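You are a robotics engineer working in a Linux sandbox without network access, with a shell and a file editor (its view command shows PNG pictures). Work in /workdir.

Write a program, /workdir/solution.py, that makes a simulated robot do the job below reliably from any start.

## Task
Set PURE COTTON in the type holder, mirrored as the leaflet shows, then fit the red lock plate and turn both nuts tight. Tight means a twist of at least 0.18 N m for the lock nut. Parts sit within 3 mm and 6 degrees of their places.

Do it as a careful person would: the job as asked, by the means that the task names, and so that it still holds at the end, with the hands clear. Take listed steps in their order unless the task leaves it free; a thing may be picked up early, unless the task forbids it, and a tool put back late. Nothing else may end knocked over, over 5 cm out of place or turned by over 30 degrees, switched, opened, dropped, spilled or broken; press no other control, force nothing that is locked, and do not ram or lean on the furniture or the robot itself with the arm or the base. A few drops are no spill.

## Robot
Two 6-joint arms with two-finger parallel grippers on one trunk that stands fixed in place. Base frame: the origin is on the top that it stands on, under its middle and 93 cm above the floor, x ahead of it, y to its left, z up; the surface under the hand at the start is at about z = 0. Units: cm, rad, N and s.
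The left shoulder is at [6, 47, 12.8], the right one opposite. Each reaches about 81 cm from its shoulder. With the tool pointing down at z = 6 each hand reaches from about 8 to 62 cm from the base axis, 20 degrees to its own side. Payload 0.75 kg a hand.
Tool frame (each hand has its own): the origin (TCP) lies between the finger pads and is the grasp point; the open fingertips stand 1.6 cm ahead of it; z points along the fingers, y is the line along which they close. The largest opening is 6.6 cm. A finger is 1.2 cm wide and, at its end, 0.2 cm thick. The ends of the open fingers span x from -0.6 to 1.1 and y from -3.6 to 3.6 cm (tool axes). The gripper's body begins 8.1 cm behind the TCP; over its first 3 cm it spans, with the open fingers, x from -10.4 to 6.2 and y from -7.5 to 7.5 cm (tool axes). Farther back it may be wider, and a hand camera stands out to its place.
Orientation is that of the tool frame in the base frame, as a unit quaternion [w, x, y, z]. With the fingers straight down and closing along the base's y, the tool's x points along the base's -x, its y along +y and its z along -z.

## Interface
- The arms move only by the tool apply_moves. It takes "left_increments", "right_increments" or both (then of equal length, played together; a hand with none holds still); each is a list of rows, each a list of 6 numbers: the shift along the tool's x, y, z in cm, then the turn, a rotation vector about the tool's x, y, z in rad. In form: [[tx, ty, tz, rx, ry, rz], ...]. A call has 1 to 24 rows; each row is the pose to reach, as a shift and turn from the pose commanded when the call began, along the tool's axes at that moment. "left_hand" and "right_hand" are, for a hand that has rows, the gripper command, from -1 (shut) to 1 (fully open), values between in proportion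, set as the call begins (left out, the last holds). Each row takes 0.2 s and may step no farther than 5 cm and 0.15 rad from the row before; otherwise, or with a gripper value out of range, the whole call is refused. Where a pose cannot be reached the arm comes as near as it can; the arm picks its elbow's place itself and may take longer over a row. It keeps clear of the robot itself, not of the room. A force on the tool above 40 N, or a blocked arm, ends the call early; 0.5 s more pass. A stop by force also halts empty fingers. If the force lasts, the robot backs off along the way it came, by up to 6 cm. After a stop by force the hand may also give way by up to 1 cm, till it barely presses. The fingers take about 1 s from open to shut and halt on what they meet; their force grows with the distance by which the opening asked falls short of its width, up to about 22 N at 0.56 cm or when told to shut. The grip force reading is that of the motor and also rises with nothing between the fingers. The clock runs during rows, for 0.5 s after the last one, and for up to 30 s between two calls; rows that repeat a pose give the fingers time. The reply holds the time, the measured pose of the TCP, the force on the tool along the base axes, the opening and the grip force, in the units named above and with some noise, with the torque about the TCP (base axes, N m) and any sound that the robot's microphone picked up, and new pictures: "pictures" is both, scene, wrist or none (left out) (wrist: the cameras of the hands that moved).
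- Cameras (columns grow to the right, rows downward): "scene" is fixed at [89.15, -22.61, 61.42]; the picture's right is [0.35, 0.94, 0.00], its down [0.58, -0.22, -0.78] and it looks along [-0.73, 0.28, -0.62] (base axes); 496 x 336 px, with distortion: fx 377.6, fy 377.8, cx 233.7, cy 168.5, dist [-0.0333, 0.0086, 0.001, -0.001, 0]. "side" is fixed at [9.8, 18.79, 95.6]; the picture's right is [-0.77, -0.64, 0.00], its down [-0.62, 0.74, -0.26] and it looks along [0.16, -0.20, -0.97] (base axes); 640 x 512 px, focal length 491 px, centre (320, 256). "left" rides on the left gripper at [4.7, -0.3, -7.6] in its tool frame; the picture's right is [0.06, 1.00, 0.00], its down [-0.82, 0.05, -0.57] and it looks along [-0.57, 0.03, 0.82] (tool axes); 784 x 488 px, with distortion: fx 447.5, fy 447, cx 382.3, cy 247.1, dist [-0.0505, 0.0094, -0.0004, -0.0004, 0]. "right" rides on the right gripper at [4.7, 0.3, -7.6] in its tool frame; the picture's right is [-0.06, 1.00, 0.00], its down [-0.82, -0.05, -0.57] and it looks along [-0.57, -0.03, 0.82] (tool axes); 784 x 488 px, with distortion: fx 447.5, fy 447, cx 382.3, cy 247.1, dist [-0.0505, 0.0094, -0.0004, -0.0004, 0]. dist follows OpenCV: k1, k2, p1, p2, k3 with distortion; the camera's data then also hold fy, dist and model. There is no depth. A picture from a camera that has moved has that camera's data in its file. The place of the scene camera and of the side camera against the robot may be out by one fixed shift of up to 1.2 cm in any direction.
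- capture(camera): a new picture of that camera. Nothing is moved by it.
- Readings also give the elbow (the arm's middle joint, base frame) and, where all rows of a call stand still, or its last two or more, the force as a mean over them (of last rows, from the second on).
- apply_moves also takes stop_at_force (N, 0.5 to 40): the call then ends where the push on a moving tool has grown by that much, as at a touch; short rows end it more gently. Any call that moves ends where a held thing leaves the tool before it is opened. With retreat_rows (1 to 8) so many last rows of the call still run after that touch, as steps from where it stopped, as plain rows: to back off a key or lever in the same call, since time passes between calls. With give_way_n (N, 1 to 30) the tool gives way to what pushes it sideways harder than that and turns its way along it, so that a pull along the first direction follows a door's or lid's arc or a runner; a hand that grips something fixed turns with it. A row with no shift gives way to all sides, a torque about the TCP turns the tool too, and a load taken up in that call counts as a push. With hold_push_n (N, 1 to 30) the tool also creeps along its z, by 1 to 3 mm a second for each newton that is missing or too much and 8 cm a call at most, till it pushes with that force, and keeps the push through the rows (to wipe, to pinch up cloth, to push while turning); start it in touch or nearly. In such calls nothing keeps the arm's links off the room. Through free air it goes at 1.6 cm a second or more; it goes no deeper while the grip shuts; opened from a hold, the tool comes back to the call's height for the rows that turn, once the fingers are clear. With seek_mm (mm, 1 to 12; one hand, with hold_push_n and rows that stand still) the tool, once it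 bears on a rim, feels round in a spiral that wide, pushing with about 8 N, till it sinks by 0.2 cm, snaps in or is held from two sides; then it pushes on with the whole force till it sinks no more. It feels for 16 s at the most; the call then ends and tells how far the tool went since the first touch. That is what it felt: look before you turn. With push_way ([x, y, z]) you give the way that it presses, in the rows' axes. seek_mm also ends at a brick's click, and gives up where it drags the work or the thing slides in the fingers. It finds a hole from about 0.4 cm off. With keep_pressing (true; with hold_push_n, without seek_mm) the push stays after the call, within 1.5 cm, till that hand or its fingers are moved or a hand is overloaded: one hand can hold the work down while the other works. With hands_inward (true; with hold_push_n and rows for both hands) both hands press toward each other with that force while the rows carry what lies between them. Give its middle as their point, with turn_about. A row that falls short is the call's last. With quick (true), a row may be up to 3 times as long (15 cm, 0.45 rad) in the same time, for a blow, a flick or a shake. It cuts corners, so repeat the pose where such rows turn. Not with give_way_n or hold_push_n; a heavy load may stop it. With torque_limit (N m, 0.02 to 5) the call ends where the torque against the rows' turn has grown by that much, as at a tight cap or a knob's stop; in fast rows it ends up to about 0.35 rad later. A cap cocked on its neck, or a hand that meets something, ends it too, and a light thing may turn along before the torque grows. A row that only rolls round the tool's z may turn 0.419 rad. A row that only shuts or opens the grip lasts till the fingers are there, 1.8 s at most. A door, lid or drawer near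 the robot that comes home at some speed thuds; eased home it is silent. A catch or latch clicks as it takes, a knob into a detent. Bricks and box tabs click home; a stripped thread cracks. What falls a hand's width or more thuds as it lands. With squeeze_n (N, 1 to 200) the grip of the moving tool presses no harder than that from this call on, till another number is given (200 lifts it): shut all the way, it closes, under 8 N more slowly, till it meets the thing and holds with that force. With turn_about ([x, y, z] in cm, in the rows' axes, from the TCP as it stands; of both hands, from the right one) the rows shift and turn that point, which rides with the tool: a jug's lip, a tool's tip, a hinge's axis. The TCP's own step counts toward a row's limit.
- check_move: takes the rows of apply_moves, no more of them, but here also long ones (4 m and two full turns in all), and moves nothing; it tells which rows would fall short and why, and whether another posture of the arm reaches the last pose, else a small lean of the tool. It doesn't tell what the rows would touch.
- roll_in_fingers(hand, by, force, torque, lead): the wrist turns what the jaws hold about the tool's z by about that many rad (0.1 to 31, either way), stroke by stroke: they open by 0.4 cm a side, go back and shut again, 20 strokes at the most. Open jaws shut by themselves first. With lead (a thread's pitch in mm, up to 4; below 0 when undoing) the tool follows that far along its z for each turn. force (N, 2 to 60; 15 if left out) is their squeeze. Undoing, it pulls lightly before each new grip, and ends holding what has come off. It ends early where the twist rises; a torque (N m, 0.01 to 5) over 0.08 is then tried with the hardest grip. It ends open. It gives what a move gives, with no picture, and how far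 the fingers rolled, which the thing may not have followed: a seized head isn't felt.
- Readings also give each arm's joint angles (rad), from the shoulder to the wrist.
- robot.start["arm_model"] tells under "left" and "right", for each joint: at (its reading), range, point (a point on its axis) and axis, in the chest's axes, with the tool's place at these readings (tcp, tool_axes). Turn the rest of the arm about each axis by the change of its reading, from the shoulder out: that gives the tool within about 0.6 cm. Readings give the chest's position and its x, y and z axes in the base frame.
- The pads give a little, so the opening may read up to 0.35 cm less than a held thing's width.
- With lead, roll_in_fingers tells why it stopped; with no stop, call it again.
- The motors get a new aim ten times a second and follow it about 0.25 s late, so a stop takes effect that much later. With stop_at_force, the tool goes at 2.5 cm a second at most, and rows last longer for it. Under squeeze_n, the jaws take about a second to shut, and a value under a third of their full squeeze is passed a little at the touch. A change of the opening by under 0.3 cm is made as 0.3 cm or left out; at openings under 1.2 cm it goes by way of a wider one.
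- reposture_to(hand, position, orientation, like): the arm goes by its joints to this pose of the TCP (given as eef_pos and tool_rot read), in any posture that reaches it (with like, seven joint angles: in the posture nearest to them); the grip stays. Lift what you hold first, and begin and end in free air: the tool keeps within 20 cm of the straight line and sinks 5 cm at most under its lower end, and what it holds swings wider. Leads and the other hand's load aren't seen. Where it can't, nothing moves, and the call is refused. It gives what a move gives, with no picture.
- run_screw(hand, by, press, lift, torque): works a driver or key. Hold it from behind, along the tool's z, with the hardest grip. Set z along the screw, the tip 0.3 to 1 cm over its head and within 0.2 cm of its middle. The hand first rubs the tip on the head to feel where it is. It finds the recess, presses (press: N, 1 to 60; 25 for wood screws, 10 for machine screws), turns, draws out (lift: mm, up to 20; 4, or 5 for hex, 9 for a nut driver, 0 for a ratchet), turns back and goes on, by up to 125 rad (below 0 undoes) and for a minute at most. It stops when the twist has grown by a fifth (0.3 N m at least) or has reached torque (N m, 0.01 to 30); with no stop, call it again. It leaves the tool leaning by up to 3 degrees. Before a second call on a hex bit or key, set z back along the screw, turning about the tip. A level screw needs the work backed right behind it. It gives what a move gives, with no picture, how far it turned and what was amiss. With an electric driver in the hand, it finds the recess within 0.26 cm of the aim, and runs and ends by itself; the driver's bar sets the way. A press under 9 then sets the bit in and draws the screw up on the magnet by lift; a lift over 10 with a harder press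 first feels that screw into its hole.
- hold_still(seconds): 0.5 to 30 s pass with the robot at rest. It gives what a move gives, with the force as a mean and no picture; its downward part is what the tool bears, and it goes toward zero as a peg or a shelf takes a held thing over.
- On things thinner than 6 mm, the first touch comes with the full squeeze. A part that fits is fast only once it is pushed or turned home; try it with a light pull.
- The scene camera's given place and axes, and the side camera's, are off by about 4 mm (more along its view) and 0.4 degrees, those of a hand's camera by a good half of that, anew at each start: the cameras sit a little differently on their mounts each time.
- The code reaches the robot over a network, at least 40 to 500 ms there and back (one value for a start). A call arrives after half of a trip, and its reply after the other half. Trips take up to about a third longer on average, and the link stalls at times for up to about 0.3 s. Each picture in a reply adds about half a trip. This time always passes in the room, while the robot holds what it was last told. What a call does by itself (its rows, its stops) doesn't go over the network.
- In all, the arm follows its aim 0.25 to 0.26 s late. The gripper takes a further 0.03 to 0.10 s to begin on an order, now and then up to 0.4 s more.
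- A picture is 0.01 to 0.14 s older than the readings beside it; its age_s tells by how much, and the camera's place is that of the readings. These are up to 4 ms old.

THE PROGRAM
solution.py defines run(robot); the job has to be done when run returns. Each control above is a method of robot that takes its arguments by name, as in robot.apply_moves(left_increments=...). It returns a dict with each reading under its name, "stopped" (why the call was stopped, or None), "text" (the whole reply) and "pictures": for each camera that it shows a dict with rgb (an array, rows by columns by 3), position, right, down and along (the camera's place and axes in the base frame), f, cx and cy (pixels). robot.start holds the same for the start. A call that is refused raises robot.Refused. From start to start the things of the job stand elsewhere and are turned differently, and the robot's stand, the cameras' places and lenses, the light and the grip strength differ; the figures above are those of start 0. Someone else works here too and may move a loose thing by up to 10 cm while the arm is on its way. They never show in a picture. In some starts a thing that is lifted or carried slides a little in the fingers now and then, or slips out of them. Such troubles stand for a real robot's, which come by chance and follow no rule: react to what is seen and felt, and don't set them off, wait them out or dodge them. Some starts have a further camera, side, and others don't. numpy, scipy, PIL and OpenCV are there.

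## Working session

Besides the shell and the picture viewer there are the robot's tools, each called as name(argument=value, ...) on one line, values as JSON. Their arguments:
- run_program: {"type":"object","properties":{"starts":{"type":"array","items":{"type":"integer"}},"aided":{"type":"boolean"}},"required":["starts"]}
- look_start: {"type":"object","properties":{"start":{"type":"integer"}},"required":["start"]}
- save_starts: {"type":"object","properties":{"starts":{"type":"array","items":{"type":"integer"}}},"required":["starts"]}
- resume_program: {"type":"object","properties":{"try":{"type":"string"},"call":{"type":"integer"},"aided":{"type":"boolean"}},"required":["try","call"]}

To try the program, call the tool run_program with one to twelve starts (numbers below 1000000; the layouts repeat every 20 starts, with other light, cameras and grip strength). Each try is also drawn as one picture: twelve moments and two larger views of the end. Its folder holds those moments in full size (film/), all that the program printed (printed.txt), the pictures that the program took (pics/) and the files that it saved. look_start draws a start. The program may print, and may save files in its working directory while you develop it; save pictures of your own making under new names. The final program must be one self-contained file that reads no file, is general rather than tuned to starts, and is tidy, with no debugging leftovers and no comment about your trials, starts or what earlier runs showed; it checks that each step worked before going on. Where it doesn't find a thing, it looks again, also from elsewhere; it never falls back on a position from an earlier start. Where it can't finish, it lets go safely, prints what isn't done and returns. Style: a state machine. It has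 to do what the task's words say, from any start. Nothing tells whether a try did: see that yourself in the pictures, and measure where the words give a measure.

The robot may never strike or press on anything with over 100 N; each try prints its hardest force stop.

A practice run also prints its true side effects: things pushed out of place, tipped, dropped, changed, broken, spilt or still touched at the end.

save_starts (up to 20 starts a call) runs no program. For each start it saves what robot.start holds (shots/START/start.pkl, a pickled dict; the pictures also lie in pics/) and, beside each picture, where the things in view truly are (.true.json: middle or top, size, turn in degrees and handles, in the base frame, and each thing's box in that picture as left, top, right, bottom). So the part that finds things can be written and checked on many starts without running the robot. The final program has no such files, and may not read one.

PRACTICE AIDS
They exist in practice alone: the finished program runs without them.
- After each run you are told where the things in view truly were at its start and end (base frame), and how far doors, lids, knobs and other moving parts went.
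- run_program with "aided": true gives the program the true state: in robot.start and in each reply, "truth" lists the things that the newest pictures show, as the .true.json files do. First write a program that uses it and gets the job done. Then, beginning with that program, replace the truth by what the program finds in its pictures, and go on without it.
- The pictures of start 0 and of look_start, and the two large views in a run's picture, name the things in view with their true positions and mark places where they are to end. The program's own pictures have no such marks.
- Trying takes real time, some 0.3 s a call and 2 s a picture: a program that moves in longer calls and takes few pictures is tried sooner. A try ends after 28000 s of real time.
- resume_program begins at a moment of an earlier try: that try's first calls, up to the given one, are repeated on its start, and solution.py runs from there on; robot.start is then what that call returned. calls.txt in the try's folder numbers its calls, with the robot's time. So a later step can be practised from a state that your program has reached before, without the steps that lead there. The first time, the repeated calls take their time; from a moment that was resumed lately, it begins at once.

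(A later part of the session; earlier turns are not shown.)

```bash
cd /workdir && cat runs/017_start10/printed.txt | sed 's/  */ /g; s/\[ /[/g' | awk '{print}' | cut -c1-200
```

```text
start 5.7 cmd [0.0 0.0 0.0 0.0 0.0 0.0] q [-2.6 -6.4 -8.8 -1.1 2.4 -6.4] e [-2.6 -6.4 -8.8 -1.1 2.4 -6.4] lag mm [2.2 0.7 5.6] F [2.3 2.2 5.2]
still 6.7 cmd [0.0 0.0 0.0 -0.0 0.0 0.0] q [-2.1 -5.5 -9.2 -2.2 3.6 -5.7] e [-2.1 -5.5 -9.2 -2.2 3.6 -5.7] lag mm [2.1 0.6 5.3] F [1.5 2.5 5.2]
still 7.6 cmd [0.0 -0.0 0.0 -0.0 0.0 0.0] q [-2.3 -6.3 -6.3 -2.2 1.5 -5.8] e [-2.3 -6.3 -6.3 -2.2 1.5 -5.8] lag mm [2.0 0.3 4.8] F [0.3 2.3 3.6]
still 8.6 cmd [0.0 0.0 0.0 -0.0 0.0 0.0] q [-2.2 -6.6 -4.8 -2.2 0.3 -5.8] e [-2.2 -6.6 -4.8 -2.2 0.3 -5.8] lag mm [1.9 0.2 4.5] F [0.1 1.3 3.3]
still 9.5 cmd [0.0 -0.0 0.0 -0.0 0.0 0.0] q [-2.7 -5.9 -5.5 -0.5 1.4 -6.6] e [-2.7 -5.9 -5.5 -0.5 1.4 -6.6] lag mm [1.8 0.2 4.4] F [1.3 2.1 3.7]
hold 11.2 cmd [0.0 -0.0 0.0 -0.0 0.0 0.0] q [-2.7 -6.1 -3.8 -0.5 -0.0 -6.6] e [-2.7 -6.1 -3.8 -0.5 -0.0 -6.6] lag mm [1.7 0.1 4.0] F [-0.5 -0.7 3.4]
hold 12.9 cmd [0.0 -0.0 0.0 -0.0 0.0 0.0] q [-2.7 -6.6 -1.6 -0.5 -1.7 -6.6] e [-2.7 -6.6 -1.6 -0.5 -1.7 -6.6] lag mm [1.6 -0.1 3.6] F [-0.4 0.2 2.4]
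hold 14.6 cmd [0.0 -0.0 0.0 -0.0 0.0 0.0] q [-2.8 -4.6 -3.5 0.0 0.9 -6.8] e [-2.8 -4.6 -3.5 0.0 0.9 -6.8] lag mm [1.5 -0.1 3.2] F [-0.2 -0.8 3.3]
j2 1 15.6 cmd [0.0 -0.0 8.0 -0.0 0.0 0.0] q [-1.7 -4.3 -3.0 -2.2 3.4 -5.3] e [-1.7 -4.3 -11.0 -2.2 3.4 -5.3] lag mm [2.3 1.1 5.2] F [-0.1 -1.0 1.6]
j2 1 16.5 cmd [0.0 -0.0 16.0 0.0 0.0 0.0] q [-1.7 -4.1 3.9 -3.4 5.2 -5.1] e [-1.7 -4.1 -12.1 -3.4 5.2 -5.1] lag mm [2.4 1.0 5.5] F [2.0 2.0 3.5]
j2 1 17.4 cmd [0.0 -0.0 24.0 0.0 0.0 0.0] q [-2.0 -4.9 16.1 -1.7 2.2 -3.6] e [-2.0 -4.9 -7.9 -1.7 2.2 -3.6] lag mm [2.0 0.7 4.6] F [1.9 3.3 4.1]
j2 1 18.3 cmd [0.0 0.0 32.0 -0.0 0.0 0.0] q [-0.8 -3.2 17.2 -3.4 5.4 -2.1] e [-0.8 -3.2 -14.8 -3.4 5.4 -2.1] lag mm [2.5 1.8 5.8] F [2.0 2.7 3.7]
j2 1 19.3 cmd [0.0 -0.0 40.0 -0.0 -0.0 0.0] q [-0.1 -5.0 32.1 -2.8 2.3 0.5] e [-0.1 -5.0 -7.9 -2.8 2.3 0.5] lag mm [1.5 1.1 4.6] F [4.0 3.3 4.7]
j2 1 20.2 cmd [0.0 0.0 48.0 0.0 -0.0 0.0] q [-0.0 -3.7 34.5 -3.4 2.9 0.7] e [-0.0 -3.7 -13.5 -3.4 2.9 0.7] lag mm [2.3 2.2 5.5] F [1.9 1.9 5.0]
j2 -1 21.2 cmd [0.0 -0.0 40.0 0.0 -0.0 0.0] q [-0.0 -2.2 33.1 -4.0 7.4 0.8] e [-0.0 -2.2 -6.9 -4.0 7.4 0.8] lag mm [0.9 -0.1 3.1] F [-2.7 -5.6 -1.1]
j2 -1 22.1 cmd [0.0 -0.0 32.0 0.0 -0.0 0.0] q [0.4 -1.9 32.5 -3.9 7.7 3.2] e [0.4 -1.9 0.5 -3.9 7.7 3.2] lag mm [-0.4 -1.7 0.8] F [-5.4 -8.1 -1.7]
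j2 -1 23.1 cmd [0.0 -0.0 24.0 -0.0 -0.0 0.0] q [0.1 -2.4 29.4 -3.4 6.8 0.8] e [0.1 -2.4 5.4 -3.4 6.8 0.8] lag mm [-1.0 -2.7 -0.4] F [-6.6 -10.3 -2.5]
j2 -1 24.0 cmd [0.0 -0.0 16.0 -0.0 -0.0 0.0] q [-0.1 -3.8 24.6 -4.0 3.0 0.7] e [-0.1 -3.8 8.6 -4.0 3.0 0.7] lag mm [-0.9 -2.8 -0.7] F [-7.5 -10.4 -2.2]
j2 -1 24.9 cmd [0.0 -0.0 8.0 -0.0 -0.0 0.0] q [-0.2 -1.9 14.7 -2.2 5.0 2.2] e [-0.2 -1.9 6.7 -2.2 5.0 2.2] lag mm [-1.0 -2.6 -1.1] F [-6.3 -9.7 -1.3]
j2 -1 25.8 cmd [0.0 -0.0 0.0 -0.0 -0.0 0.0] q [0.3 -2.1 7.2 -2.2 5.5 2.8] e [0.3 -2.1 7.2 -2.2 5.5 2.8] lag mm [-1.4 -2.6 -1.1] F [-6.6 -10.1 -2.3]
j2 -1 26.8 cmd [0.0 -0.0 -8.0 -0.0 -0.0 0.0] q [1.7 -1.9 -1.4 -3.9 5.5 6.4] e [1.7 -1.9 6.6 -3.9 5.5 6.4] lag mm [-1.5 -2.3 -1.1] F [-6.9 -11.5 -3.3]
j2 -1 27.7 cmd [0.0 -0.0 -16.0 -0.0 -0.0 0.0] q [1.0 -1.7 -8.8 -2.8 3.9 5.6] e [1.0 -1.7 7.2 -2.8 3.9 5.6] lag mm [-1.4 -2.2 -1.3] F [-6.4 -10.2 -3.4]
j2 -1 28.6 cmd [0.0 -0.0 -24.0 0.0 -0.0 0.0] q [2.3 -0.9 -18.3 -4.0 6.9 7.0] e [2.3 -0.9 5.7 -4.0 6.9 7.0] lag mm [-1.8 -2.2 -1.3] F [-6.1 -10.1 -4.1]
j2 -1 29.5 cmd [0.0 -0.0 -32.0 0.0 -0.0 0.0] q [1.8 -2.2 -24.0 -3.5 2.5 6.4] e [1.8 -2.2 8.0 -3.5 2.5 6.4] lag mm [-1.5 -2.0 -1.3] F [-7.0 -11.6 -3.4]
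j2 -1 30.4 cmd [0.0 -0.0 -40.0 -0.0 -0.0 0.0] q [2.1 -0.9 -33.5 -4.6 5.1 6.9] e [2.1 -0.9 6.5 -4.6 5.1 6.9] lag mm [-1.5 -2.1 -1.6] F [-5.5 -9.9 -3.7]
j2 -1 31.4 cmd [0.0 -0.0 -48.0 -0.0 -0.0 0.0] q [3.2 0.4 -40.6 -4.1 6.4 7.9] e [3.2 0.4 7.4 -4.1 6.4 7.9] lag mm [-2.3 -2.2 -2.5] F [-6.3 -9.8 -3.9]
j2 1 32.3 cmd [0.0 -0.0 -40.0 0.0 -0.0 0.0] q [2.3 -0.4 -39.5 -3.4 1.7 1.0] e [2.3 -0.4 0.5 -3.4 1.7 1.0] lag mm [-0.6 -0.1 0.0] F [1.6 2.4 2.4]
j2 1 33.4 cmd [0.0 -0.0 -32.0 0.0 -0.0 0.0] q [2.2 -0.2 -29.8 -2.3 -2.7 0.7] e [2.2 -0.2 2.2 -2.3 -2.7 0.7] lag mm [-0.5 0.3 -0.5] F [2.5 6.1 2.8]
j2 1 34.3 cmd [0.0 -0.0 -24.0 -0.0 -0.0 0.0] q [3.2 -1.6 -27.0 -4.6 -0.8 2.0] e [3.2 -1.6 -3.0 -4.6 -0.8 2.0] lag mm [-0.0 1.1 1.7] F [1.8 2.2 1.9]
j2 1 35.3 cmd [0.0 -0.0 -16.0 -0.0 -0.0 0.0] q [2.4 -1.1 -20.5 -4.6 -0.6 1.2] e [2.4 -1.1 -4.5 -4.6 -0.6 1.2] lag mm [0.5 1.2 1.9] F [4.4 6.0 4.0]
j2 1 36.2 cmd [0.0 -0.0 -8.0 0.0 -0.0 0.0] q [2.0 1.0 -15.1 -2.3 3.0 0.4] e [2.0 1.0 -7.1 -2.3 3.0 0.4] lag mm [0.3 1.3 1.6] F [1.4 2.5 1.6]
j2 1 37.1 cmd [0.0 -0.0 0.0 0.0 -0.0 0.0] q [2.9 -0.8 -3.7 -2.3 0.7 1.3] e [2.9 -0.8 -3.7 -2.3 0.7 1.3] lag mm [-0.3 1.2 1.5] F [2.9 4.8 2.0]
still 38.0 cmd [0.0 -0.0 0.0 0.0 -0.0 0.0] q [3.0 -1.3 -2.7 -5.1 0.7 2.0] e [3.0 -1.3 -2.7 -5.1 0.7 2.0] lag mm [0.0 0.7 1.4] F [0.3 -0.7 0.5]
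still 38.9 cmd [0.0 -0.0 0.0 0.0 -0.0 0.0] q [3.1 -1.4 -2.2 -5.1 0.3 2.1] e [3.1 -1.4 -2.2 -5.1 0.3 2.1] lag mm [-0.1 0.7 1.3] F [0.1 -0.8 0.1]
still 39.9 cmd [0.0 -0.0 0.0 0.0 -0.0 0.0] q [3.0 -2.3 -0.0 -5.1 -1.0 2.0] e [3.0 -2.3 -0.0 -5.1 -1.0 2.0] lag mm [-0.2 0.4 1.1] F [0.0 -0.9 0.5]
j1 1 40.9 cmd [0.0 8.0 0.0 0.0 -0.0 0.0] q [2.8 -0.9 -2.4 -1.7 2.1 1.1] e [2.8 -8.9 -2.4 -1.7 2.1 1.1] lag mm [-0.7 0.8 4.8] F [-2.9 -4.4 0.0]
j1 1 41.8 cmd [0.0 16.0 0.0 0.0 -0.0 0.0] q [1.9 7.9 -3.1 -2.3 5.7 0.3] e [1.9 -8.1 -3.1 -2.3 5.7 0.3] lag mm [-0.5 0.1 4.7] F [-5.1 -8.2 -1.3]
j1 1 42.8 cmd [0.0 24.0 0.0 0.0 -0.0 0.0] q [1.8 10.6 0.7 -2.3 -0.8 0.2] e [1.8 -13.4 0.7 -2.3 -0.8 0.2] lag mm [-0.2 0.4 6.0] F [-0.8 -1.7 2.8]
j1 1 43.8 cmd [0.0 32.0 0.0 0.0 -0.0 0.0] q [3.0 18.2 0.4 -4.5 2.6 1.9] e [3.0 -13.8 0.4 -4.5 2.6 1.9] lag mm [-0.6 0.0 6.4] F [-1.1 -0.8 2.7]
j1 1 44.7 cmd [0.0 40.0 0.0 0.0 -0.0 0.0] q [2.1 26.8 1.3 -2.8 1.3 0.7] e [2.1 -13.2 1.3 -2.8 1.3 0.7] lag mm [-0.5 -0.0 5.8] F [-2.3 -2.0 1.7]
j1 1 45.6 cmd [0.0 48.0 0.0 0.0 -0.0 0.0] q [1.8 36.3 0.1 -2.2 3.0 0.2] e [1.8 -11.7 0.1 -2.2 3.0 0.2] lag mm [-0.5 -0.0 5.5] F [-2.5 -3.8 1.7]
j1 -1 46.5 cmd [0.0 40.0 0.0 0.0 -0.0 0.0] q [1.9 36.4 1.0 -2.2 2.0 2.4] e [1.9 -3.6 1.0 -2.2 2.0 2.4] lag mm [-0.7 -0.2 1.4] F [2.3 3.3 1.7]
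j1 -1 47.4 cmd [0.0 32.0 0.0 0.0 -0.0 0.0] q [1.9 36.9 0.5 -1.7 4.7 0.2] e [1.9 4.9 0.5 -1.7 4.7 0.2] lag mm [-1.1 -0.7 -2.4] F [1.7 4.3 0.6]
j1 -1 48.3 cmd [0.0 24.0 0.0 0.0 -0.0 0.0] q [1.7 37.1 0.2 -1.7 4.8 0.1] e [1.7 13.1 0.2 -1.7 4.8 0.1] lag mm [-1.1 -0.8 -6.2] F [1.5 2.1 -0.9]
j1 -1 49.3 cmd [0.0 16.0 0.0 0.0 -0.0 0.0] q [1.9 35.4 1.9 -3.3 3.7 2.6] e [1.9 19.4 1.9 -3.3 3.7 2.6] lag mm [-1.1 -1.2 -9.6] F [8.1 11.9 -1.0]
j1 -1 50.2 cmd [0.0 8.0 0.0 0.0 -0.0 0.0] q [2.4 31.8 0.4 -4.5 3.3 1.4] e [2.4 23.8 0.4 -4.5 3.3 1.4] lag mm [-0.9 -0.8 -11.3] F [8.0 12.1 -0.3]
j1 -1 51.2 cmd [0.0 -0.0 0.0 0.0 -0.0 0.0] q [1.8 27.8 1.4 -3.4 4.6 0.5] e [1.8 27.8 1.4 -3.4 4.6 0.5] lag mm [-1.1 -1.3 -13.4] F [2.2 3.1 -5.2]
j1 -1 52.1 cmd [0.0 -8.0 0.0 0.0 -0.0 0.0] q [2.1 16.7 3.1 -3.9 4.1 0.9] e [2.1 24.7 3.1 -3.9 4.1 0.9] lag mm [-1.2 -1.4 -12.4] F [3.6 6.3 -2.1]
j1 -1 53.0 cmd [0.0 -16.0 0.0 0.0 -0.0 0.0] q [2.7 9.5 1.9 -3.9 5.2 1.4] e [2.7 25.5 1.9 -3.9 5.2 1.4] lag mm [-1.3 -1.2 -12.5] F [1.5 2.9 -5.6]
j1 -1 54.0 cmd [0.0 -24.0 0.0 0.0 -0.0 0.0] q [2.3 3.9 0.6 -2.2 6.0 0.8] e [2.3 27.9 0.6 -2.2 6.0 0.8] lag mm [-1.3 -0.8 -13.2] F [1.2 3.2 -5.7]
j1 -1 54.9 cmd [0.0 -32.0 0.0 0.0 -0.0 0.0] q [2.1 -6.5 -0.2 -2.8 7.2 2.6] e [2.1 25.5 -0.2 -2.8 7.2 2.6] lag mm [-1.1 -0.9 -11.9] F [3.5 6.2 -3.5]
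j1 -1 55.8 cmd [0.0 -40.0 0.0 0.0 -0.0 0.0] q [2.4 -16.1 0.4 -3.4 6.3 3.1] e [2.4 23.9 0.4 -3.4 6.3 3.1] lag mm [-1.1 -0.8 -11.3] F [5.5 7.2 -1.0]
j1 -1 56.8 cmd [0.0 -48.0 0.0 0.0 -0.0 0.0] q [2.4 -22.6 0.2 -1.7 6.9 2.7] e [2.4 25.4 0.2 -1.7 6.9 2.7] lag mm [-1.3 -0.6 -12.0] F [3.9 7.1 -2.3]
j1 1 57.7 cmd [0.0 -40.0 0.0 0.0 -0.0 0.0] q [1.9 -24.6 2.8 -2.9 0.7 2.4] e [1.9 15.4 2.8 -2.9 0.7 2.4] lag mm [-0.7 -0.5 -8.0] F [6.0 8.6 0.2]
j1 1 58.6 cmd [0.0 -32.0 0.0 0.0 -0.0 0.0] q [1.9 -24.8 2.3 -2.9 1.4 2.4] e [1.9 7.2 2.3 -2.9 1.4 2.4] lag mm [-0.7 -0.5 -4.1] F [1.0 2.0 -1.7]
j1 1 59.5 cmd [0.0 -24.0 0.0 0.0 -0.0 0.0] q [2.0 -25.0 2.4 -2.9 1.5 2.6] e [2.0 -1.0 2.4 -2.9 1.5 2.6] lag mm [-0.8 -0.5 -0.2] F [-1.9 -1.0 -0.5]
j1 1 60.6 cmd [0.0 -16.0 0.0 0.0 -0.0 0.0] q [1.9 -24.4 3.5 -2.9 -0.2 2.4] e [1.9 -8.4 3.5 -2.9 -0.2 2.4] lag mm [-0.7 -0.6 2.9] F [-1.6 -3.7 -0.1]
j1 1 61.5 cmd [0.0 -8.0 0.0 0.0 -0.0 0.0] q [1.7 -24.2 3.5 -4.0 1.3 2.4] e [1.7 -16.2 3.5 -4.0 1.3 2.4] lag mm [-0.6 -0.9 6.6] F [-0.3 -1.2 3.0]
j1 1 62.4 cmd [0.0 0.0 0.0 0.0 -0.0 0.0] q [1.7 -14.4 2.2 -3.4 2.8 2.4] e [1.7 -14.4 2.2 -3.4 2.8 2.4] lag mm [-0.7 -0.8 6.1] F [-0.1 -0.8 4.0]
still 63.3 cmd [0.0 0.0 0.0 0.0 -0.0 0.0] q [1.7 -14.3 2.7 -3.4 2.2 2.4] e [1.7 -14.3 2.7 -3.4 2.2 2.4] lag mm [-0.7 -0.8 5.9] F [-0.3 -0.2 3.9]
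still 64.3 cmd [0.0 0.0 0.0 0.0 -0.0 0.0] q [1.6 -14.4 3.8 -3.4 1.1 2.3] e [1.6 -14.4 3.8 -3.4 1.1 2.3] lag mm [-0.7 -0.9 5.6] F [-0.3 0.4 2.3]
still 65.2 cmd [0.0 0.0 0.0 0.0 -0.0 0.0] q [2.1 -13.9 5.9 -4.5 0.3 3.0] e [2.1 -13.9 5.9 -4.5 0.3 3.0] lag mm [-0.9 -1.2 4.8] F [-3.7 -6.1 -0.9]
j4 1 66.3 cmd [0.0 0.0 0.0 0.0 8.0 0.0] q [1.8 -7.2 4.3 -3.9 12.3 2.5] e [1.8 -7.2 4.3 -3.9 4.3 2.5] lag mm [-1.1 -1.6 2.1] F [-3.4 -7.0 -1.2]
j4 1 67.2 cmd [0.0 0.0 0.0 0.0 16.0 0.0] q [0.8 -5.9 1.6 0.0 18.7 0.8] e [0.8 -5.9 1.6 0.0 2.7 0.8] lag mm [-0.8 -0.5 2.3] F [-5.2 -5.8 -1.1]
j4 1 68.2 cmd [0.0 0.0 0.0 0.0 24.0 0.0] q [1.0 -7.2 4.4 -2.2 20.5 1.4] e [1.0 -7.2 4.4 -2.2 -3.5 1.4] lag mm [-0.2 -0.3 2.0] F [-1.6 -3.9 -0.2]
j4 1 69.1 cmd [0.0 0.0 0.0 0.0 32.0 0.0] q [0.9 -6.5 4.1 -2.8 24.6 1.5] e [0.9 -6.5 4.1 -2.8 -7.4 1.5] lag mm [0.3 0.3 1.8] F [1.7 3.0 1.1]
j4 1 70.0 cmd [0.0 0.0 0.0 0.0 40.0 0.0] q [0.8 -6.5 3.6 -2.8 39.5 1.3] e [0.8 -6.5 3.6 -2.8 -0.5 1.3] lag mm [-0.3 -0.8 1.9] F [-1.6 -2.5 0.1]
j4 1 71.0 cmd [0.0 0.0 0.0 0.0 48.0 0.0] q [0.6 -6.2 3.6 -4.5 45.2 1.4] e [0.6 -6.2 3.6 -4.5 -2.8 1.4] lag mm [0.3 -0.6 1.8] F [-2.1 -5.6 -1.0]
j4 -1 72.0 cmd [0.0 0.0 0.0 0.0 40.0 0.0] q [1.1 -6.3 3.8 -4.4 45.2 1.8] e [1.1 -6.3 3.8 -4.4 5.2 1.8] lag mm [-0.8 -1.9 1.8] F [-2.3 -4.1 0.6]
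j4 -1 72.9 cmd [0.0 0.0 0.0 0.0 32.0 0.0] q [0.4 -4.7 1.3 -2.2 42.9 0.8] e [0.4 -4.7 1.3 -2.2 10.9 0.8] lag mm [-1.2 -2.2 1.9] F [-2.5 -3.6 1.2]
j4 -1 73.8 cmd [0.0 0.0 0.0 0.0 24.0 0.0] q [1.1 -5.5 2.5 -2.8 32.3 1.6] e [1.1 -5.5 2.5 -2.8 8.3 1.6] lag mm [-1.2 -1.9 1.8] F [-2.3 -4.4 0.2]
j4 -1 74.8 cmd [0.0 0.0 0.0 0.0 16.0 0.0] q [1.4 -4.7 2.2 -4.5 23.6 2.2] e [1.4 -4.7 2.2 -4.5 7.6 2.2] lag mm [-0.9 -1.8 1.6] F [0.9 0.4 2.4]
j4 -1 75.7 cmd [0.0 0.0 0.0 0.0 8.0 0.0] q [0.4 -4.4 2.0 -1.7 15.7 0.7] e [0.4 -4.4 2.0 -1.7 7.7 0.7] lag mm [-1.0 -1.8 1.5] F [0.9 1.6 2.2]
j4 -1 76.6 cmd [0.0 0.0 0.0 0.0 -0.0 0.0] q [0.9 -5.8 4.1 -2.8 9.4 1.4] e [0.9 -5.8 4.1 -2.8 9.4 1.4] lag mm [-1.5 -2.5 1.5] F [-2.2 -2.7 1.4]
j4 -1 77.5 cmd [0.0 0.0 0.0 0.0 -8.0 0.0] q [1.3 -5.5 3.3 -3.4 -0.0 2.0] e [1.3 -5.5 3.3 -3.4 8.0 2.0] lag mm [-1.3 -2.0 1.6] F [-1.5 -1.5 1.3]
j4 -1 78.4 cmd [0.0 0.0 0.0 0.0 -16.0 0.0] q [0.3 -4.8 2.2 -1.7 -5.7 0.6] e [0.3 -4.8 2.2 -1.7 10.3 0.6] lag mm [-1.3 -2.3 1.6] F [-2.7 -3.5 -0.3]
j4 -1 79.4 cmd [0.0 0.0 0.0 0.0 -24.0 0.0] q [1.5 -5.4 4.3 -4.0 -18.3 2.3] e [1.5 -5.4 4.3 -4.0 5.7 2.3] lag mm [-1.2 -1.9 1.2] F [0.4 2.2 2.9]
j4 -1 80.3 cmd [0.0 0.0 0.0 0.0 -32.0 0.0] q [1.1 -4.5 3.0 -4.0 -25.1 1.9] e [1.1 -4.5 3.0 -4.0 6.9 1.9] lag mm [-0.9 -1.9 1.2] F [1.6 1.7 3.0]
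j4 -1 81.2 cmd [0.0 0.0 0.0 0.0 -40.0 0.0] q [1.5 -4.5 3.4 -3.5 -30.0 2.3] e [1.5 -4.5 3.4 -3.5 10.0 2.3] lag mm [-1.6 -2.3 1.0] F [-2.6 -3.2 1.0]
j4 -1 82.2 cmd [0.0 0.0 0.0 0.0 -48.0 0.0] q [0.7 -4.8 3.9 -2.4 -46.3 3.2] e [0.7 -4.8 3.9 -2.4 1.7 3.2] lag mm [-0.6 -1.2 1.1] F [3.0 3.8 3.7]
j4 1 83.1 cmd [0.0 0.0 0.0 0.0 -40.0 0.0] q [0.7 -4.4 5.0 -0.1 -43.8 2.7] e [0.7 -4.4 5.0 -0.1 -3.8 2.7] lag mm [-0.5 -0.2 0.6] F [2.6 2.8 1.5]
j4 1 84.0 cmd [0.0 0.0 0.0 0.0 -32.0 0.0] q [1.4 -5.0 6.8 -1.8 -38.9 1.7] e [1.4 -5.0 6.8 -1.8 -6.9 1.7] lag mm [-0.4 -0.1 0.4] F [-1.1 -0.7 -0.6]
j4 1 84.9 cmd [0.0 0.0 0.0 0.0 -24.0 0.0] q [1.0 -4.7 6.1 -2.9 -29.6 1.6] e [1.0 -4.7 6.1 -2.9 -5.6 1.6] lag mm [-0.2 -0.4 0.4] F [0.4 0.5 0.0]
j4 1 85.8 cmd [0.0 0.0 0.0 0.0 -16.0 0.0] q [0.8 -4.0 5.2 -4.6 -23.4 1.7] e [0.8 -4.0 5.2 -4.6 -7.4 1.7] lag mm [0.5 -0.2 0.4] F [0.6 -0.3 0.8]
j4 1 86.8 cmd [0.0 0.0 0.0 0.0 -8.0 0.0] q [0.2 -4.1 5.9 -1.1 -14.5 0.4] e [0.2 -4.1 5.9 -1.1 -6.5 0.4] lag mm [0.0 -0.2 0.2] F [-1.3 -2.7 -0.2]
j4 1 87.7 cmd [0.0 0.0 0.0 0.0 -0.0 0.0] q [0.8 -3.9 5.5 -0.6 -4.4 0.9] e [0.8 -3.9 5.5 -0.6 -4.4 0.9] lag mm [-0.5 -0.3 0.2] F [-3.7 -4.7 -2.4]
still 88.7 cmd [0.0 0.0 0.0 0.0 -0.0 0.0] q [0.6 -3.7 5.2 -0.6 -4.3 0.7] e [0.6 -3.7 5.2 -0.6 -4.3 0.7] lag mm [-0.4 -0.3 0.2] F [-3.6 -4.7 -2.2]
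still 89.6 cmd [0.0 0.0 0.0 0.0 -0.0 0.0] q [0.6 -3.8 5.0 -0.6 -4.0 0.7] e [0.6 -3.8 5.0 -0.6 -4.0 0.7] lag mm [-0.4 -0.3 0.3] F [-3.4 -5.1 -1.8]
still 90.5 cmd [0.0 0.0 0.0 0.0 -0.0 0.0] q [0.6 -3.8 5.0 -0.6 -4.0 2.7] e [0.6 -3.8 5.0 -0.6 -4.0 2.7] lag mm [-0.4 -0.3 0.3] F [-3.4 -3.9 -1.9]
j0 1 91.5 cmd [5.0 0.0 0.0 0.0 -0.0 0.0] q [5.0 -4.4 5.9 -5.1 -4.9 2.0] e [-0.0 -4.4 5.9 -5.1 -4.9 2.0] lag mm [0.6 -1.0 0.3] F [-1.8 -4.9 -0.1]
j0 1 92.4 cmd [10.0 0.0 0.0 0.0 -0.0 0.0] q [10.1 -3.5 5.0 -4.5 -1.9 5.0] e [0.1 -3.5 5.0 -4.5 -1.9 5.0] lag mm [0.2 -1.2 0.2] F [-3.7 -7.6 -2.9]
j0 1 93.3 cmd [15.0 0.0 0.0 0.0 -0.0 0.0] q [14.5 -3.7 4.6 -4.5 -1.4 3.4] e [-0.5 -3.7 4.6 -4.5 -1.4 3.4] lag mm [0.5 -1.4 0.4] F [-2.8 -5.0 -2.0]
j0 1 94.3 cmd [20.0 0.0 0.0 0.0 -0.0 0.0] q [17.4 -2.6 3.1 -2.8 0.1 2.0] e [-2.6 -2.6 3.1 -2.8 0.1 2.0] lag mm [1.0 -1.6 0.3] F [-1.9 -3.1 -1.2]
j0 1 95.2 cmd [25.0 0.0 0.0 0.0 -0.0 0.0] q [23.5 -2.7 3.3 -2.8 0.0 2.0] e [-1.5 -2.7 3.3 -2.8 0.0 2.0] lag mm [0.6 -1.4 0.3] F [-1.9 -4.9 -1.4]
j0 1 96.2 cmd [30.0 0.0 0.0 0.0 -0.0 0.0] q [28.6 -4.0 4.6 -2.8 -0.1 3.2] e [-1.4 -4.0 4.6 -2.8 -0.1 3.2] lag mm [0.4 -1.6 0.5] F [-3.9 -6.4 -2.0]
j0 -1 97.1 cmd [25.0 0.0 0.0 0.0 -0.0 0.0] q [28.9 -3.9 4.5 -2.8 0.0 -0.5] e [3.9 -3.9 4.5 -2.8 0.0 -0.5] lag mm [-1.7 -0.3 0.5] F [-2.7 -3.4 -0.9]
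j0 -1 98.0 cmd [20.0 0.0 0.0 0.0 -0.0 0.0] q [25.0 -3.6 4.0 -2.8 0.2 -0.5] e [5.0 -3.6 4.0 -2.8 0.2 -0.5] lag mm [-2.1 0.1 0.5] F [-0.5 1.0 1.8]
j0 -1 99.0 cmd [15.0 0.0 0.0 0.0 -0.0 0.0] q [19.3 -2.4 2.9 -1.1 1.2 -2.5] e [4.3 -2.4 2.9 -1.1 1.2 -2.5] lag mm [-2.0 0.1 0.3] F [-0.8 -0.5 -0.2]
j0 -1 99.9 cmd [10.0 0.0 0.0 0.0 -0.0 0.0] q [13.6 -3.2 3.8 -1.1 1.1 -2.1] e [3.6 -3.2 3.8 -1.1 1.1 -2.1] lag mm [-1.9 -0.2 0.4] F [0.7 1.5 0.2]
j0 -1 100.8 cmd [5.0 0.0 0.0 0.0 -0.0 0.0] q [9.2 -2.7 3.0 -1.1 1.4 -0.5] e [4.2 -2.7 3.0 -1.1 1.4 -0.5] lag mm [-2.0 0.1 0.4] F [-1.2 1.0 -0.1]
j0 -1 101.7 cmd [0.0 0.0 0.0 0.0 -0.0 0.0] q [3.2 -2.4 3.1 -1.1 0.9 -0.6] e [3.2 -2.4 3.1 -1.1 0.9 -0.6] lag mm [-1.6 -0.1 0.2] F [0.7 0.9 1.0]
j0 -1 102.7 cmd [-5.0 0.0 0.0 0.0 -0.0 0.0] q [2.0 -2.4 2.5 -5.1 3.8 1.0] e [7.0 -2.4 2.5 -5.1 3.8 1.0] lag mm [-2.6 0.1 0.4] F [-2.8 -4.6 -2.4]
j0 -1 103.6 cmd [-10.0 0.0 0.0 0.0 -0.0 0.0] q [-5.6 -2.1 2.0 -3.4 5.1 3.0] e [4.4 -2.1 2.0 -3.4 5.1 3.0] lag mm [-2.0 -0.5 0.4] F [-1.1 0.1 -0.1]
j0 -1 104.5 cmd [-15.0 0.0 0.0 0.0 -0.0 0.0] q [-10.6 -2.2 1.8 -3.4 5.4 0.1] e [4.4 -2.2 1.8 -3.4 5.4 0.1] lag mm [-2.0 -0.5 0.5] F [-0.3 0.9 1.1]
j0 -1 105.5 cmd [-20.0 0.0 0.0 0.0 -0.0 0.0] q [-17.0 -2.0 2.2 -1.8 5.9 -0.7] e [3.0 -2.0 2.2 -1.8 5.9 -0.7] lag mm [-1.8 -0.8 0.3] F [0.7 2.4 2.6]
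j0 -1 106.4 cmd [-25.0 0.0 0.0 0.0 -0.0 0.0] q [-20.5 -2.3 4.7 -1.1 -0.8 -0.2] e [4.5 -2.3 4.7 -1.1 -0.8 -0.2] lag mm [-2.2 0.2 -0.3] F [5.5 9.2 3.3]
j0 -1 107.3 cmd [-30.0 0.0 0.0 0.0 -0.0 0.0] q [-27.0 -1.2 3.0 -0.6 2.7 1.1] e [3.0 -1.2 3.0 -0.6 2.7 1.1] lag mm [-1.8 -0.3 -0.3] F [-1.8 -2.4 -0.7]
j0 1 108.3 cmd [-25.0 0.0 0.0 0.0 -0.0 0.0] q [-27.2 -1.5 3.4 -0.6 2.5 1.0] e [-2.2 -1.5 3.4 -0.6 2.5 1.0] lag mm [0.1 -1.8 -0.3] F [0.0 -1.3 -0.3]
j0 1 109.5 cmd [-20.0 0.0 0.0 0.0 -0.0 0.0] q [-20.1 -3.2 6.2 -2.9 4.8 2.5] e [-0.1 -3.2 6.2 -2.9 4.8 2.5] lag mm [-0.9 -2.4 -0.3] F [0.5 0.5 0.1]
j0 1 110.4 cmd [-15.0 0.0 0.0 0.0 -0.0 0.0] q [-13.4 -3.3 7.3 -3.4 1.0 3.3] e [1.6 -3.3 7.3 -3.4 1.0 3.3] lag mm [-1.2 -1.7 -0.6] F [3.1 3.9 1.3]
j0 1 111.3 cmd [-10.0 0.0 0.0 0.0 -0.0 0.0] q [-8.4 -2.3 6.7 -5.1 -0.6 4.6] e [1.6 -2.3 6.7 -5.1 -0.6 4.6] lag mm [-0.7 -1.5 -0.9] F [4.5 5.5 3.3]
j0 1 112.2 cmd [-5.0 0.0 0.0 0.0 -0.0 0.0] q [-5.1 -1.1 4.2 -2.8 4.7 3.5] e [-0.1 -1.1 4.2 -2.8 4.7 3.5] lag mm [-0.6 -2.0 -0.7] F [-2.9 -7.5 -3.2]
j0 1 113.1 cmd [0.0 0.0 0.0 0.0 -0.0 0.0] q [0.8 -1.9 5.8 -1.7 2.2 3.1] e [0.8 -1.9 5.8 -1.7 2.2 3.1] lag mm [-1.1 -1.6 -0.8] F [2.9 3.4 1.5]
still 114.0 cmd [0.0 0.0 0.0 0.0 -0.0 0.0] q [0.9 -2.1 6.4 -1.7 1.8 3.3] e [0.9 -2.1 6.4 -1.7 1.8 3.3] lag mm [-1.2 -1.6 -0.9] F [0.5 1.9 1.1]
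still 115.0 cmd [0.0 0.0 0.0 0.0 -0.0 0.0] q [1.2 -2.0 6.2 -1.7 1.9 3.6] e [1.2 -2.0 6.2 -1.7 1.9 3.6] lag mm [-1.3 -1.5 -0.9] F [1.8 1.5 0.2]
still 115.9 cmd [0.0 0.0 0.0 0.0 -0.0 0.0] q [0.8 -3.1 8.1 -0.6 -0.5 2.9] e [0.8 -3.1 8.1 -0.6 -0.5 2.9] lag mm [-1.3 -1.5 -0.9] F [1.2 0.6 1.7]
z -1 116.8 cmd [0.0 2.2 6.8 0.0 -8.9 -0.0] q [1.8 -3.8 9.1 -2.3 -9.2 4.2] e [1.8 -6.0 2.3 -2.3 -0.3 4.2] lag mm [-0.6 -0.2 2.1] F [3.9 6.9 4.0]
z -1 117.8 cmd [0.0 4.4 13.4 0.0 -17.8 -0.0] q [2.6 -2.8 12.3 -2.9 -16.1 5.2] e [2.6 -7.2 -1.2 -2.9 1.7 5.2] lag mm [-0.5 0.4 3.7] F [3.3 4.3 4.2]
z -1 118.7 cmd [0.0 6.7 19.9 0.0 -26.7 -0.0] q [2.0 -3.0 20.2 -2.9 -23.8 4.6] e [2.0 -9.8 0.3 -2.9 2.9 4.6] lag mm [-0.6 -0.2 4.5] F [3.4 4.8 4.5]
z -1 119.6 cmd [0.0 9.2 26.3 0.0 -35.5 -0.0] q [0.7 -2.8 29.4 -0.0 -33.8 2.7] e [0.7 -11.9 3.0 -0.0 1.7 2.7] lag mm [-0.8 -0.6 4.7] F [2.8 4.4 5.2]
z -1 120.5 cmd [0.0 11.7 32.6 0.0 -44.2 -0.0] q [2.4 -2.9 40.2 -3.5 -46.7 5.3] e [2.4 -14.6 7.6 -3.5 -2.5 5.3] lag mm [-1.1 -0.8 4.6] F [3.9 4.0 5.2]
z -1 121.4 cmd [0.0 14.2 38.7 0.0 -53.0 -0.0] q [2.0 -1.2 41.2 -2.3 -51.1 4.6] e [2.0 -15.4 2.5 -2.3 1.9 4.6] lag mm [-0.8 -0.3 6.5] F [2.6 3.2 5.4]
z -1 122.4 cmd [0.0 16.9 44.8 0.0 -61.7 -0.0] q [1.0 2.2 46.8 -1.2 -61.8 3.3] e [1.0 -14.7 2.0 -1.2 -0.1 3.3] lag mm [-0.3 0.0 6.3] F [2.2 2.6 5.3]
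z -1 123.3 cmd [0.0 19.7 50.7 0.0 -70.3 -0.0] q [2.2 2.3 55.2 -2.9 -71.4 5.0] e [2.2 -17.3 4.5 -2.9 -1.1 5.0] lag mm [-0.7 -0.2 6.8] F [1.5 2.4 5.5]
z -1 124.2 cmd [0.0 22.5 56.5 0.0 -79.0 -0.0] q [1.4 5.1 61.4 -1.2 -79.3 3.8] e [1.4 -17.4 5.0 -1.2 -0.3 3.8] lag mm [-0.8 -0.4 6.7] F [2.7 3.1 5.5]
z -1 125.2 cmd [0.0 25.4 62.1 0.0 -87.6 -0.0] q [1.8 9.0 63.8 -1.2 -85.6 4.2] e [1.8 -16.4 1.7 -1.2 2.0 4.2] lag mm [-0.7 0.1 7.2] F [2.6 2.6 4.8]
z 1 126.1 cmd [0.0 22.5 56.5 0.0 -79.0 -0.0] q [2.0 9.7 64.3 -2.3 -85.2 4.6] e [2.0 -12.8 7.9 -2.3 -6.2 4.6] lag mm [-0.7 -0.2 3.7] F [-0.4 -0.6 0.9]
z 1 127.0 cmd [0.0 19.7 50.7 0.0 -70.3 -0.0] q [2.4 8.7 67.0 -2.3 -79.6 3.1] e [2.4 -11.0 16.3 -2.3 -9.3 3.1] lag mm [-1.9 -1.6 0.4] F [-2.5 -4.5 -0.6]
z 1 127.9 cmd [0.0 16.9 44.8 0.0 -61.7 -0.0] q [2.4 10.3 64.1 -1.7 -68.3 2.8] e [2.4 -6.6 19.4 -1.7 -6.6 2.8] lag mm [-2.8 -2.8 -2.5] F [-5.0 -9.3 -4.0]
z 1 128.8 cmd [0.0 14.2 38.7 0.0 -53.0 -0.0] q [2.9 10.6 56.1 -2.8 -58.9 3.6] e [2.9 -3.7 17.4 -2.8 -5.9 3.6] lag mm [-2.6 -2.5 -3.3] F [-5.9 -8.5 -5.0]
z 1 129.8 cmd [0.0 11.7 32.6 0.0 -44.2 -0.0] q [2.4 10.1 50.0 -1.1 -51.2 2.7] e [2.4 -1.6 17.4 -1.1 -6.9 2.7] lag mm [-2.6 -2.3 -4.3] F [-6.3 -7.3 -4.2]
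z 1 130.7 cmd [0.0 9.2 26.3 0.0 -35.5 -0.0] q [2.9 10.3 43.4 -2.3 -43.1 3.5] e [2.9 1.2 17.0 -2.3 -7.7 3.5] lag mm [-2.5 -2.1 -5.5] F [-4.8 -6.9 -5.3]
z 1 131.6 cmd [0.0 6.7 19.9 0.0 -26.7 -0.0] q [2.1 11.0 40.2 -1.1 -35.2 2.4] e [2.1 4.3 20.3 -1.1 -8.5 2.4] lag mm [-2.8 -2.8 -7.9] F [-4.1 -6.5 -5.8]
z 1 132.5 cmd [0.0 4.4 13.4 0.0 -17.8 -0.0] q [2.9 10.1 33.1 -2.2 -25.5 3.4] e [2.9 5.7 19.7 -2.2 -7.7 3.4] lag mm [-2.9 -2.7 -8.4] F [-3.5 -5.9 -5.7]
z 1 133.4 cmd [0.0 2.2 6.8 0.0 -8.9 -0.0] q [2.9 9.8 27.1 -2.2 -19.2 3.4] e [2.9 7.6 20.4 -2.2 -10.2 3.4] lag mm [-2.7 -2.4 -9.5] F [-2.8 -5.7 -5.8]
z 1 134.4 cmd [0.0 0.0 0.0 0.0 -0.0 0.0] q [3.0 11.2 19.2 -2.8 -8.1 3.6] e [3.0 11.2 19.2 -2.8 -8.1 3.6] lag mm [-2.7 -2.5 -10.8] F [-1.7 -3.9 -5.9]
z -1 135.3 cmd [0.0 2.2 6.8 0.0 -8.9 -0.0] q [2.6 8.9 20.0 -2.2 -11.1 3.1] e [2.6 6.7 13.2 -2.2 -2.2 3.1] lag mm [-2.4 -2.2 -7.0] F [4.4 6.6 -0.9]
z -1 136.2 cmd [0.0 4.4 13.4 0.0 -17.8 -0.0] q [1.9 8.6 21.4 -1.1 -21.1 2.1] e [1.9 4.2 8.0 -1.1 -3.3 2.1] lag mm [-1.4 -0.9 -4.3] F [6.8 10.2 3.4]
z -1 137.2 cmd [0.0 6.7 19.9 0.0 -26.7 -0.0] q [2.7 7.4 28.5 -1.7 -29.8 3.1] e [2.7 0.6 8.6 -1.7 -3.1 3.1] lag mm [-1.7 -0.9 -2.8] F [6.4 9.2 3.3]
z -1 138.1 cmd [0.0 9.2 26.3 0.0 -35.5 -0.0] q [3.0 8.4 32.7 -2.3 -37.7 3.6] e [3.0 -0.7 6.3 -2.3 -2.3 3.6] lag mm [-1.5 -0.5 -1.5] F [5.4 8.3 3.8]
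z -1 139.1 cmd [0.0 11.7 32.6 0.0 -44.2 -0.0] q [2.5 8.2 39.8 -2.9 -47.5 3.2] e [2.5 -3.4 7.3 -2.9 -3.3 3.2] lag mm [-1.2 -0.7 -0.5] F [4.9 8.0 2.9]
z -1 140.0 cmd [0.0 14.2 38.7 0.0 -53.0 -0.0] q [2.6 7.5 46.8 -1.7 -55.4 3.0] e [2.6 -6.7 8.1 -1.7 -2.4 3.0] lag mm [-1.6 -0.8 0.8] F [4.0 7.4 3.4]
z -1 140.9 cmd [0.0 16.9 44.8 0.0 -61.7 -0.0] q [2.7 7.0 49.1 -2.9 -62.7 3.5] e [2.7 -10.0 4.3 -2.9 -1.0 3.5] lag mm [-1.0 -0.2 3.4] F [2.7 4.1 3.5]
z -1 141.8 cmd [0.0 19.7 50.7 0.0 -70.3 -0.0] q [2.1 9.3 48.7 -1.7 -66.4 2.5] e [2.1 -10.3 -2.0 -1.7 4.0 2.5] lag mm [-0.5 0.4 5.4] F [3.2 3.9 4.8]
z -1 142.8 cmd [0.0 22.5 56.5 0.0 -79.0 -0.0] q [2.4 8.1 54.9 -1.2 -75.8 2.7] e [2.4 -14.4 -1.6 -1.2 3.2 2.7] lag mm [-0.6 0.7 7.2] F [1.4 1.9 3.8]
z -1 143.7 cmd [0.0 25.4 62.1 0.0 -87.6 -0.0] q [2.4 9.8 63.2 -2.3 -84.1 3.0] e [2.4 -15.6 1.0 -2.3 3.5 3.0] lag mm [-0.8 0.0 7.0] F [1.7 3.5 5.2]
```

```bash
cd /workdir && cat build.sh && wc -l src/*.py dev/hooks.py
```

```text
#!/bin/sh
# build.sh            -> final solution.py ;  build.sh dev [extra.py] -> with logging hooks
cd /workdir
cat src/*.py > solution.py
if [ "$1" = dev ]; then cat dev/hooks.py $2 >> solution.py; fi
python3 -m py_compile solution.py
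   107 src/a_geom.py
   176 src/b_shapes.py
   225 src/c_vision.py
   302 src/d_find.py
   290 src/e_arm.py
   172 src/f_bench.py
   129 src/g_plan.py
   179 src/h_skills.py
   435 src/i_job.py
    79 dev/hooks.py
  2094 total
```

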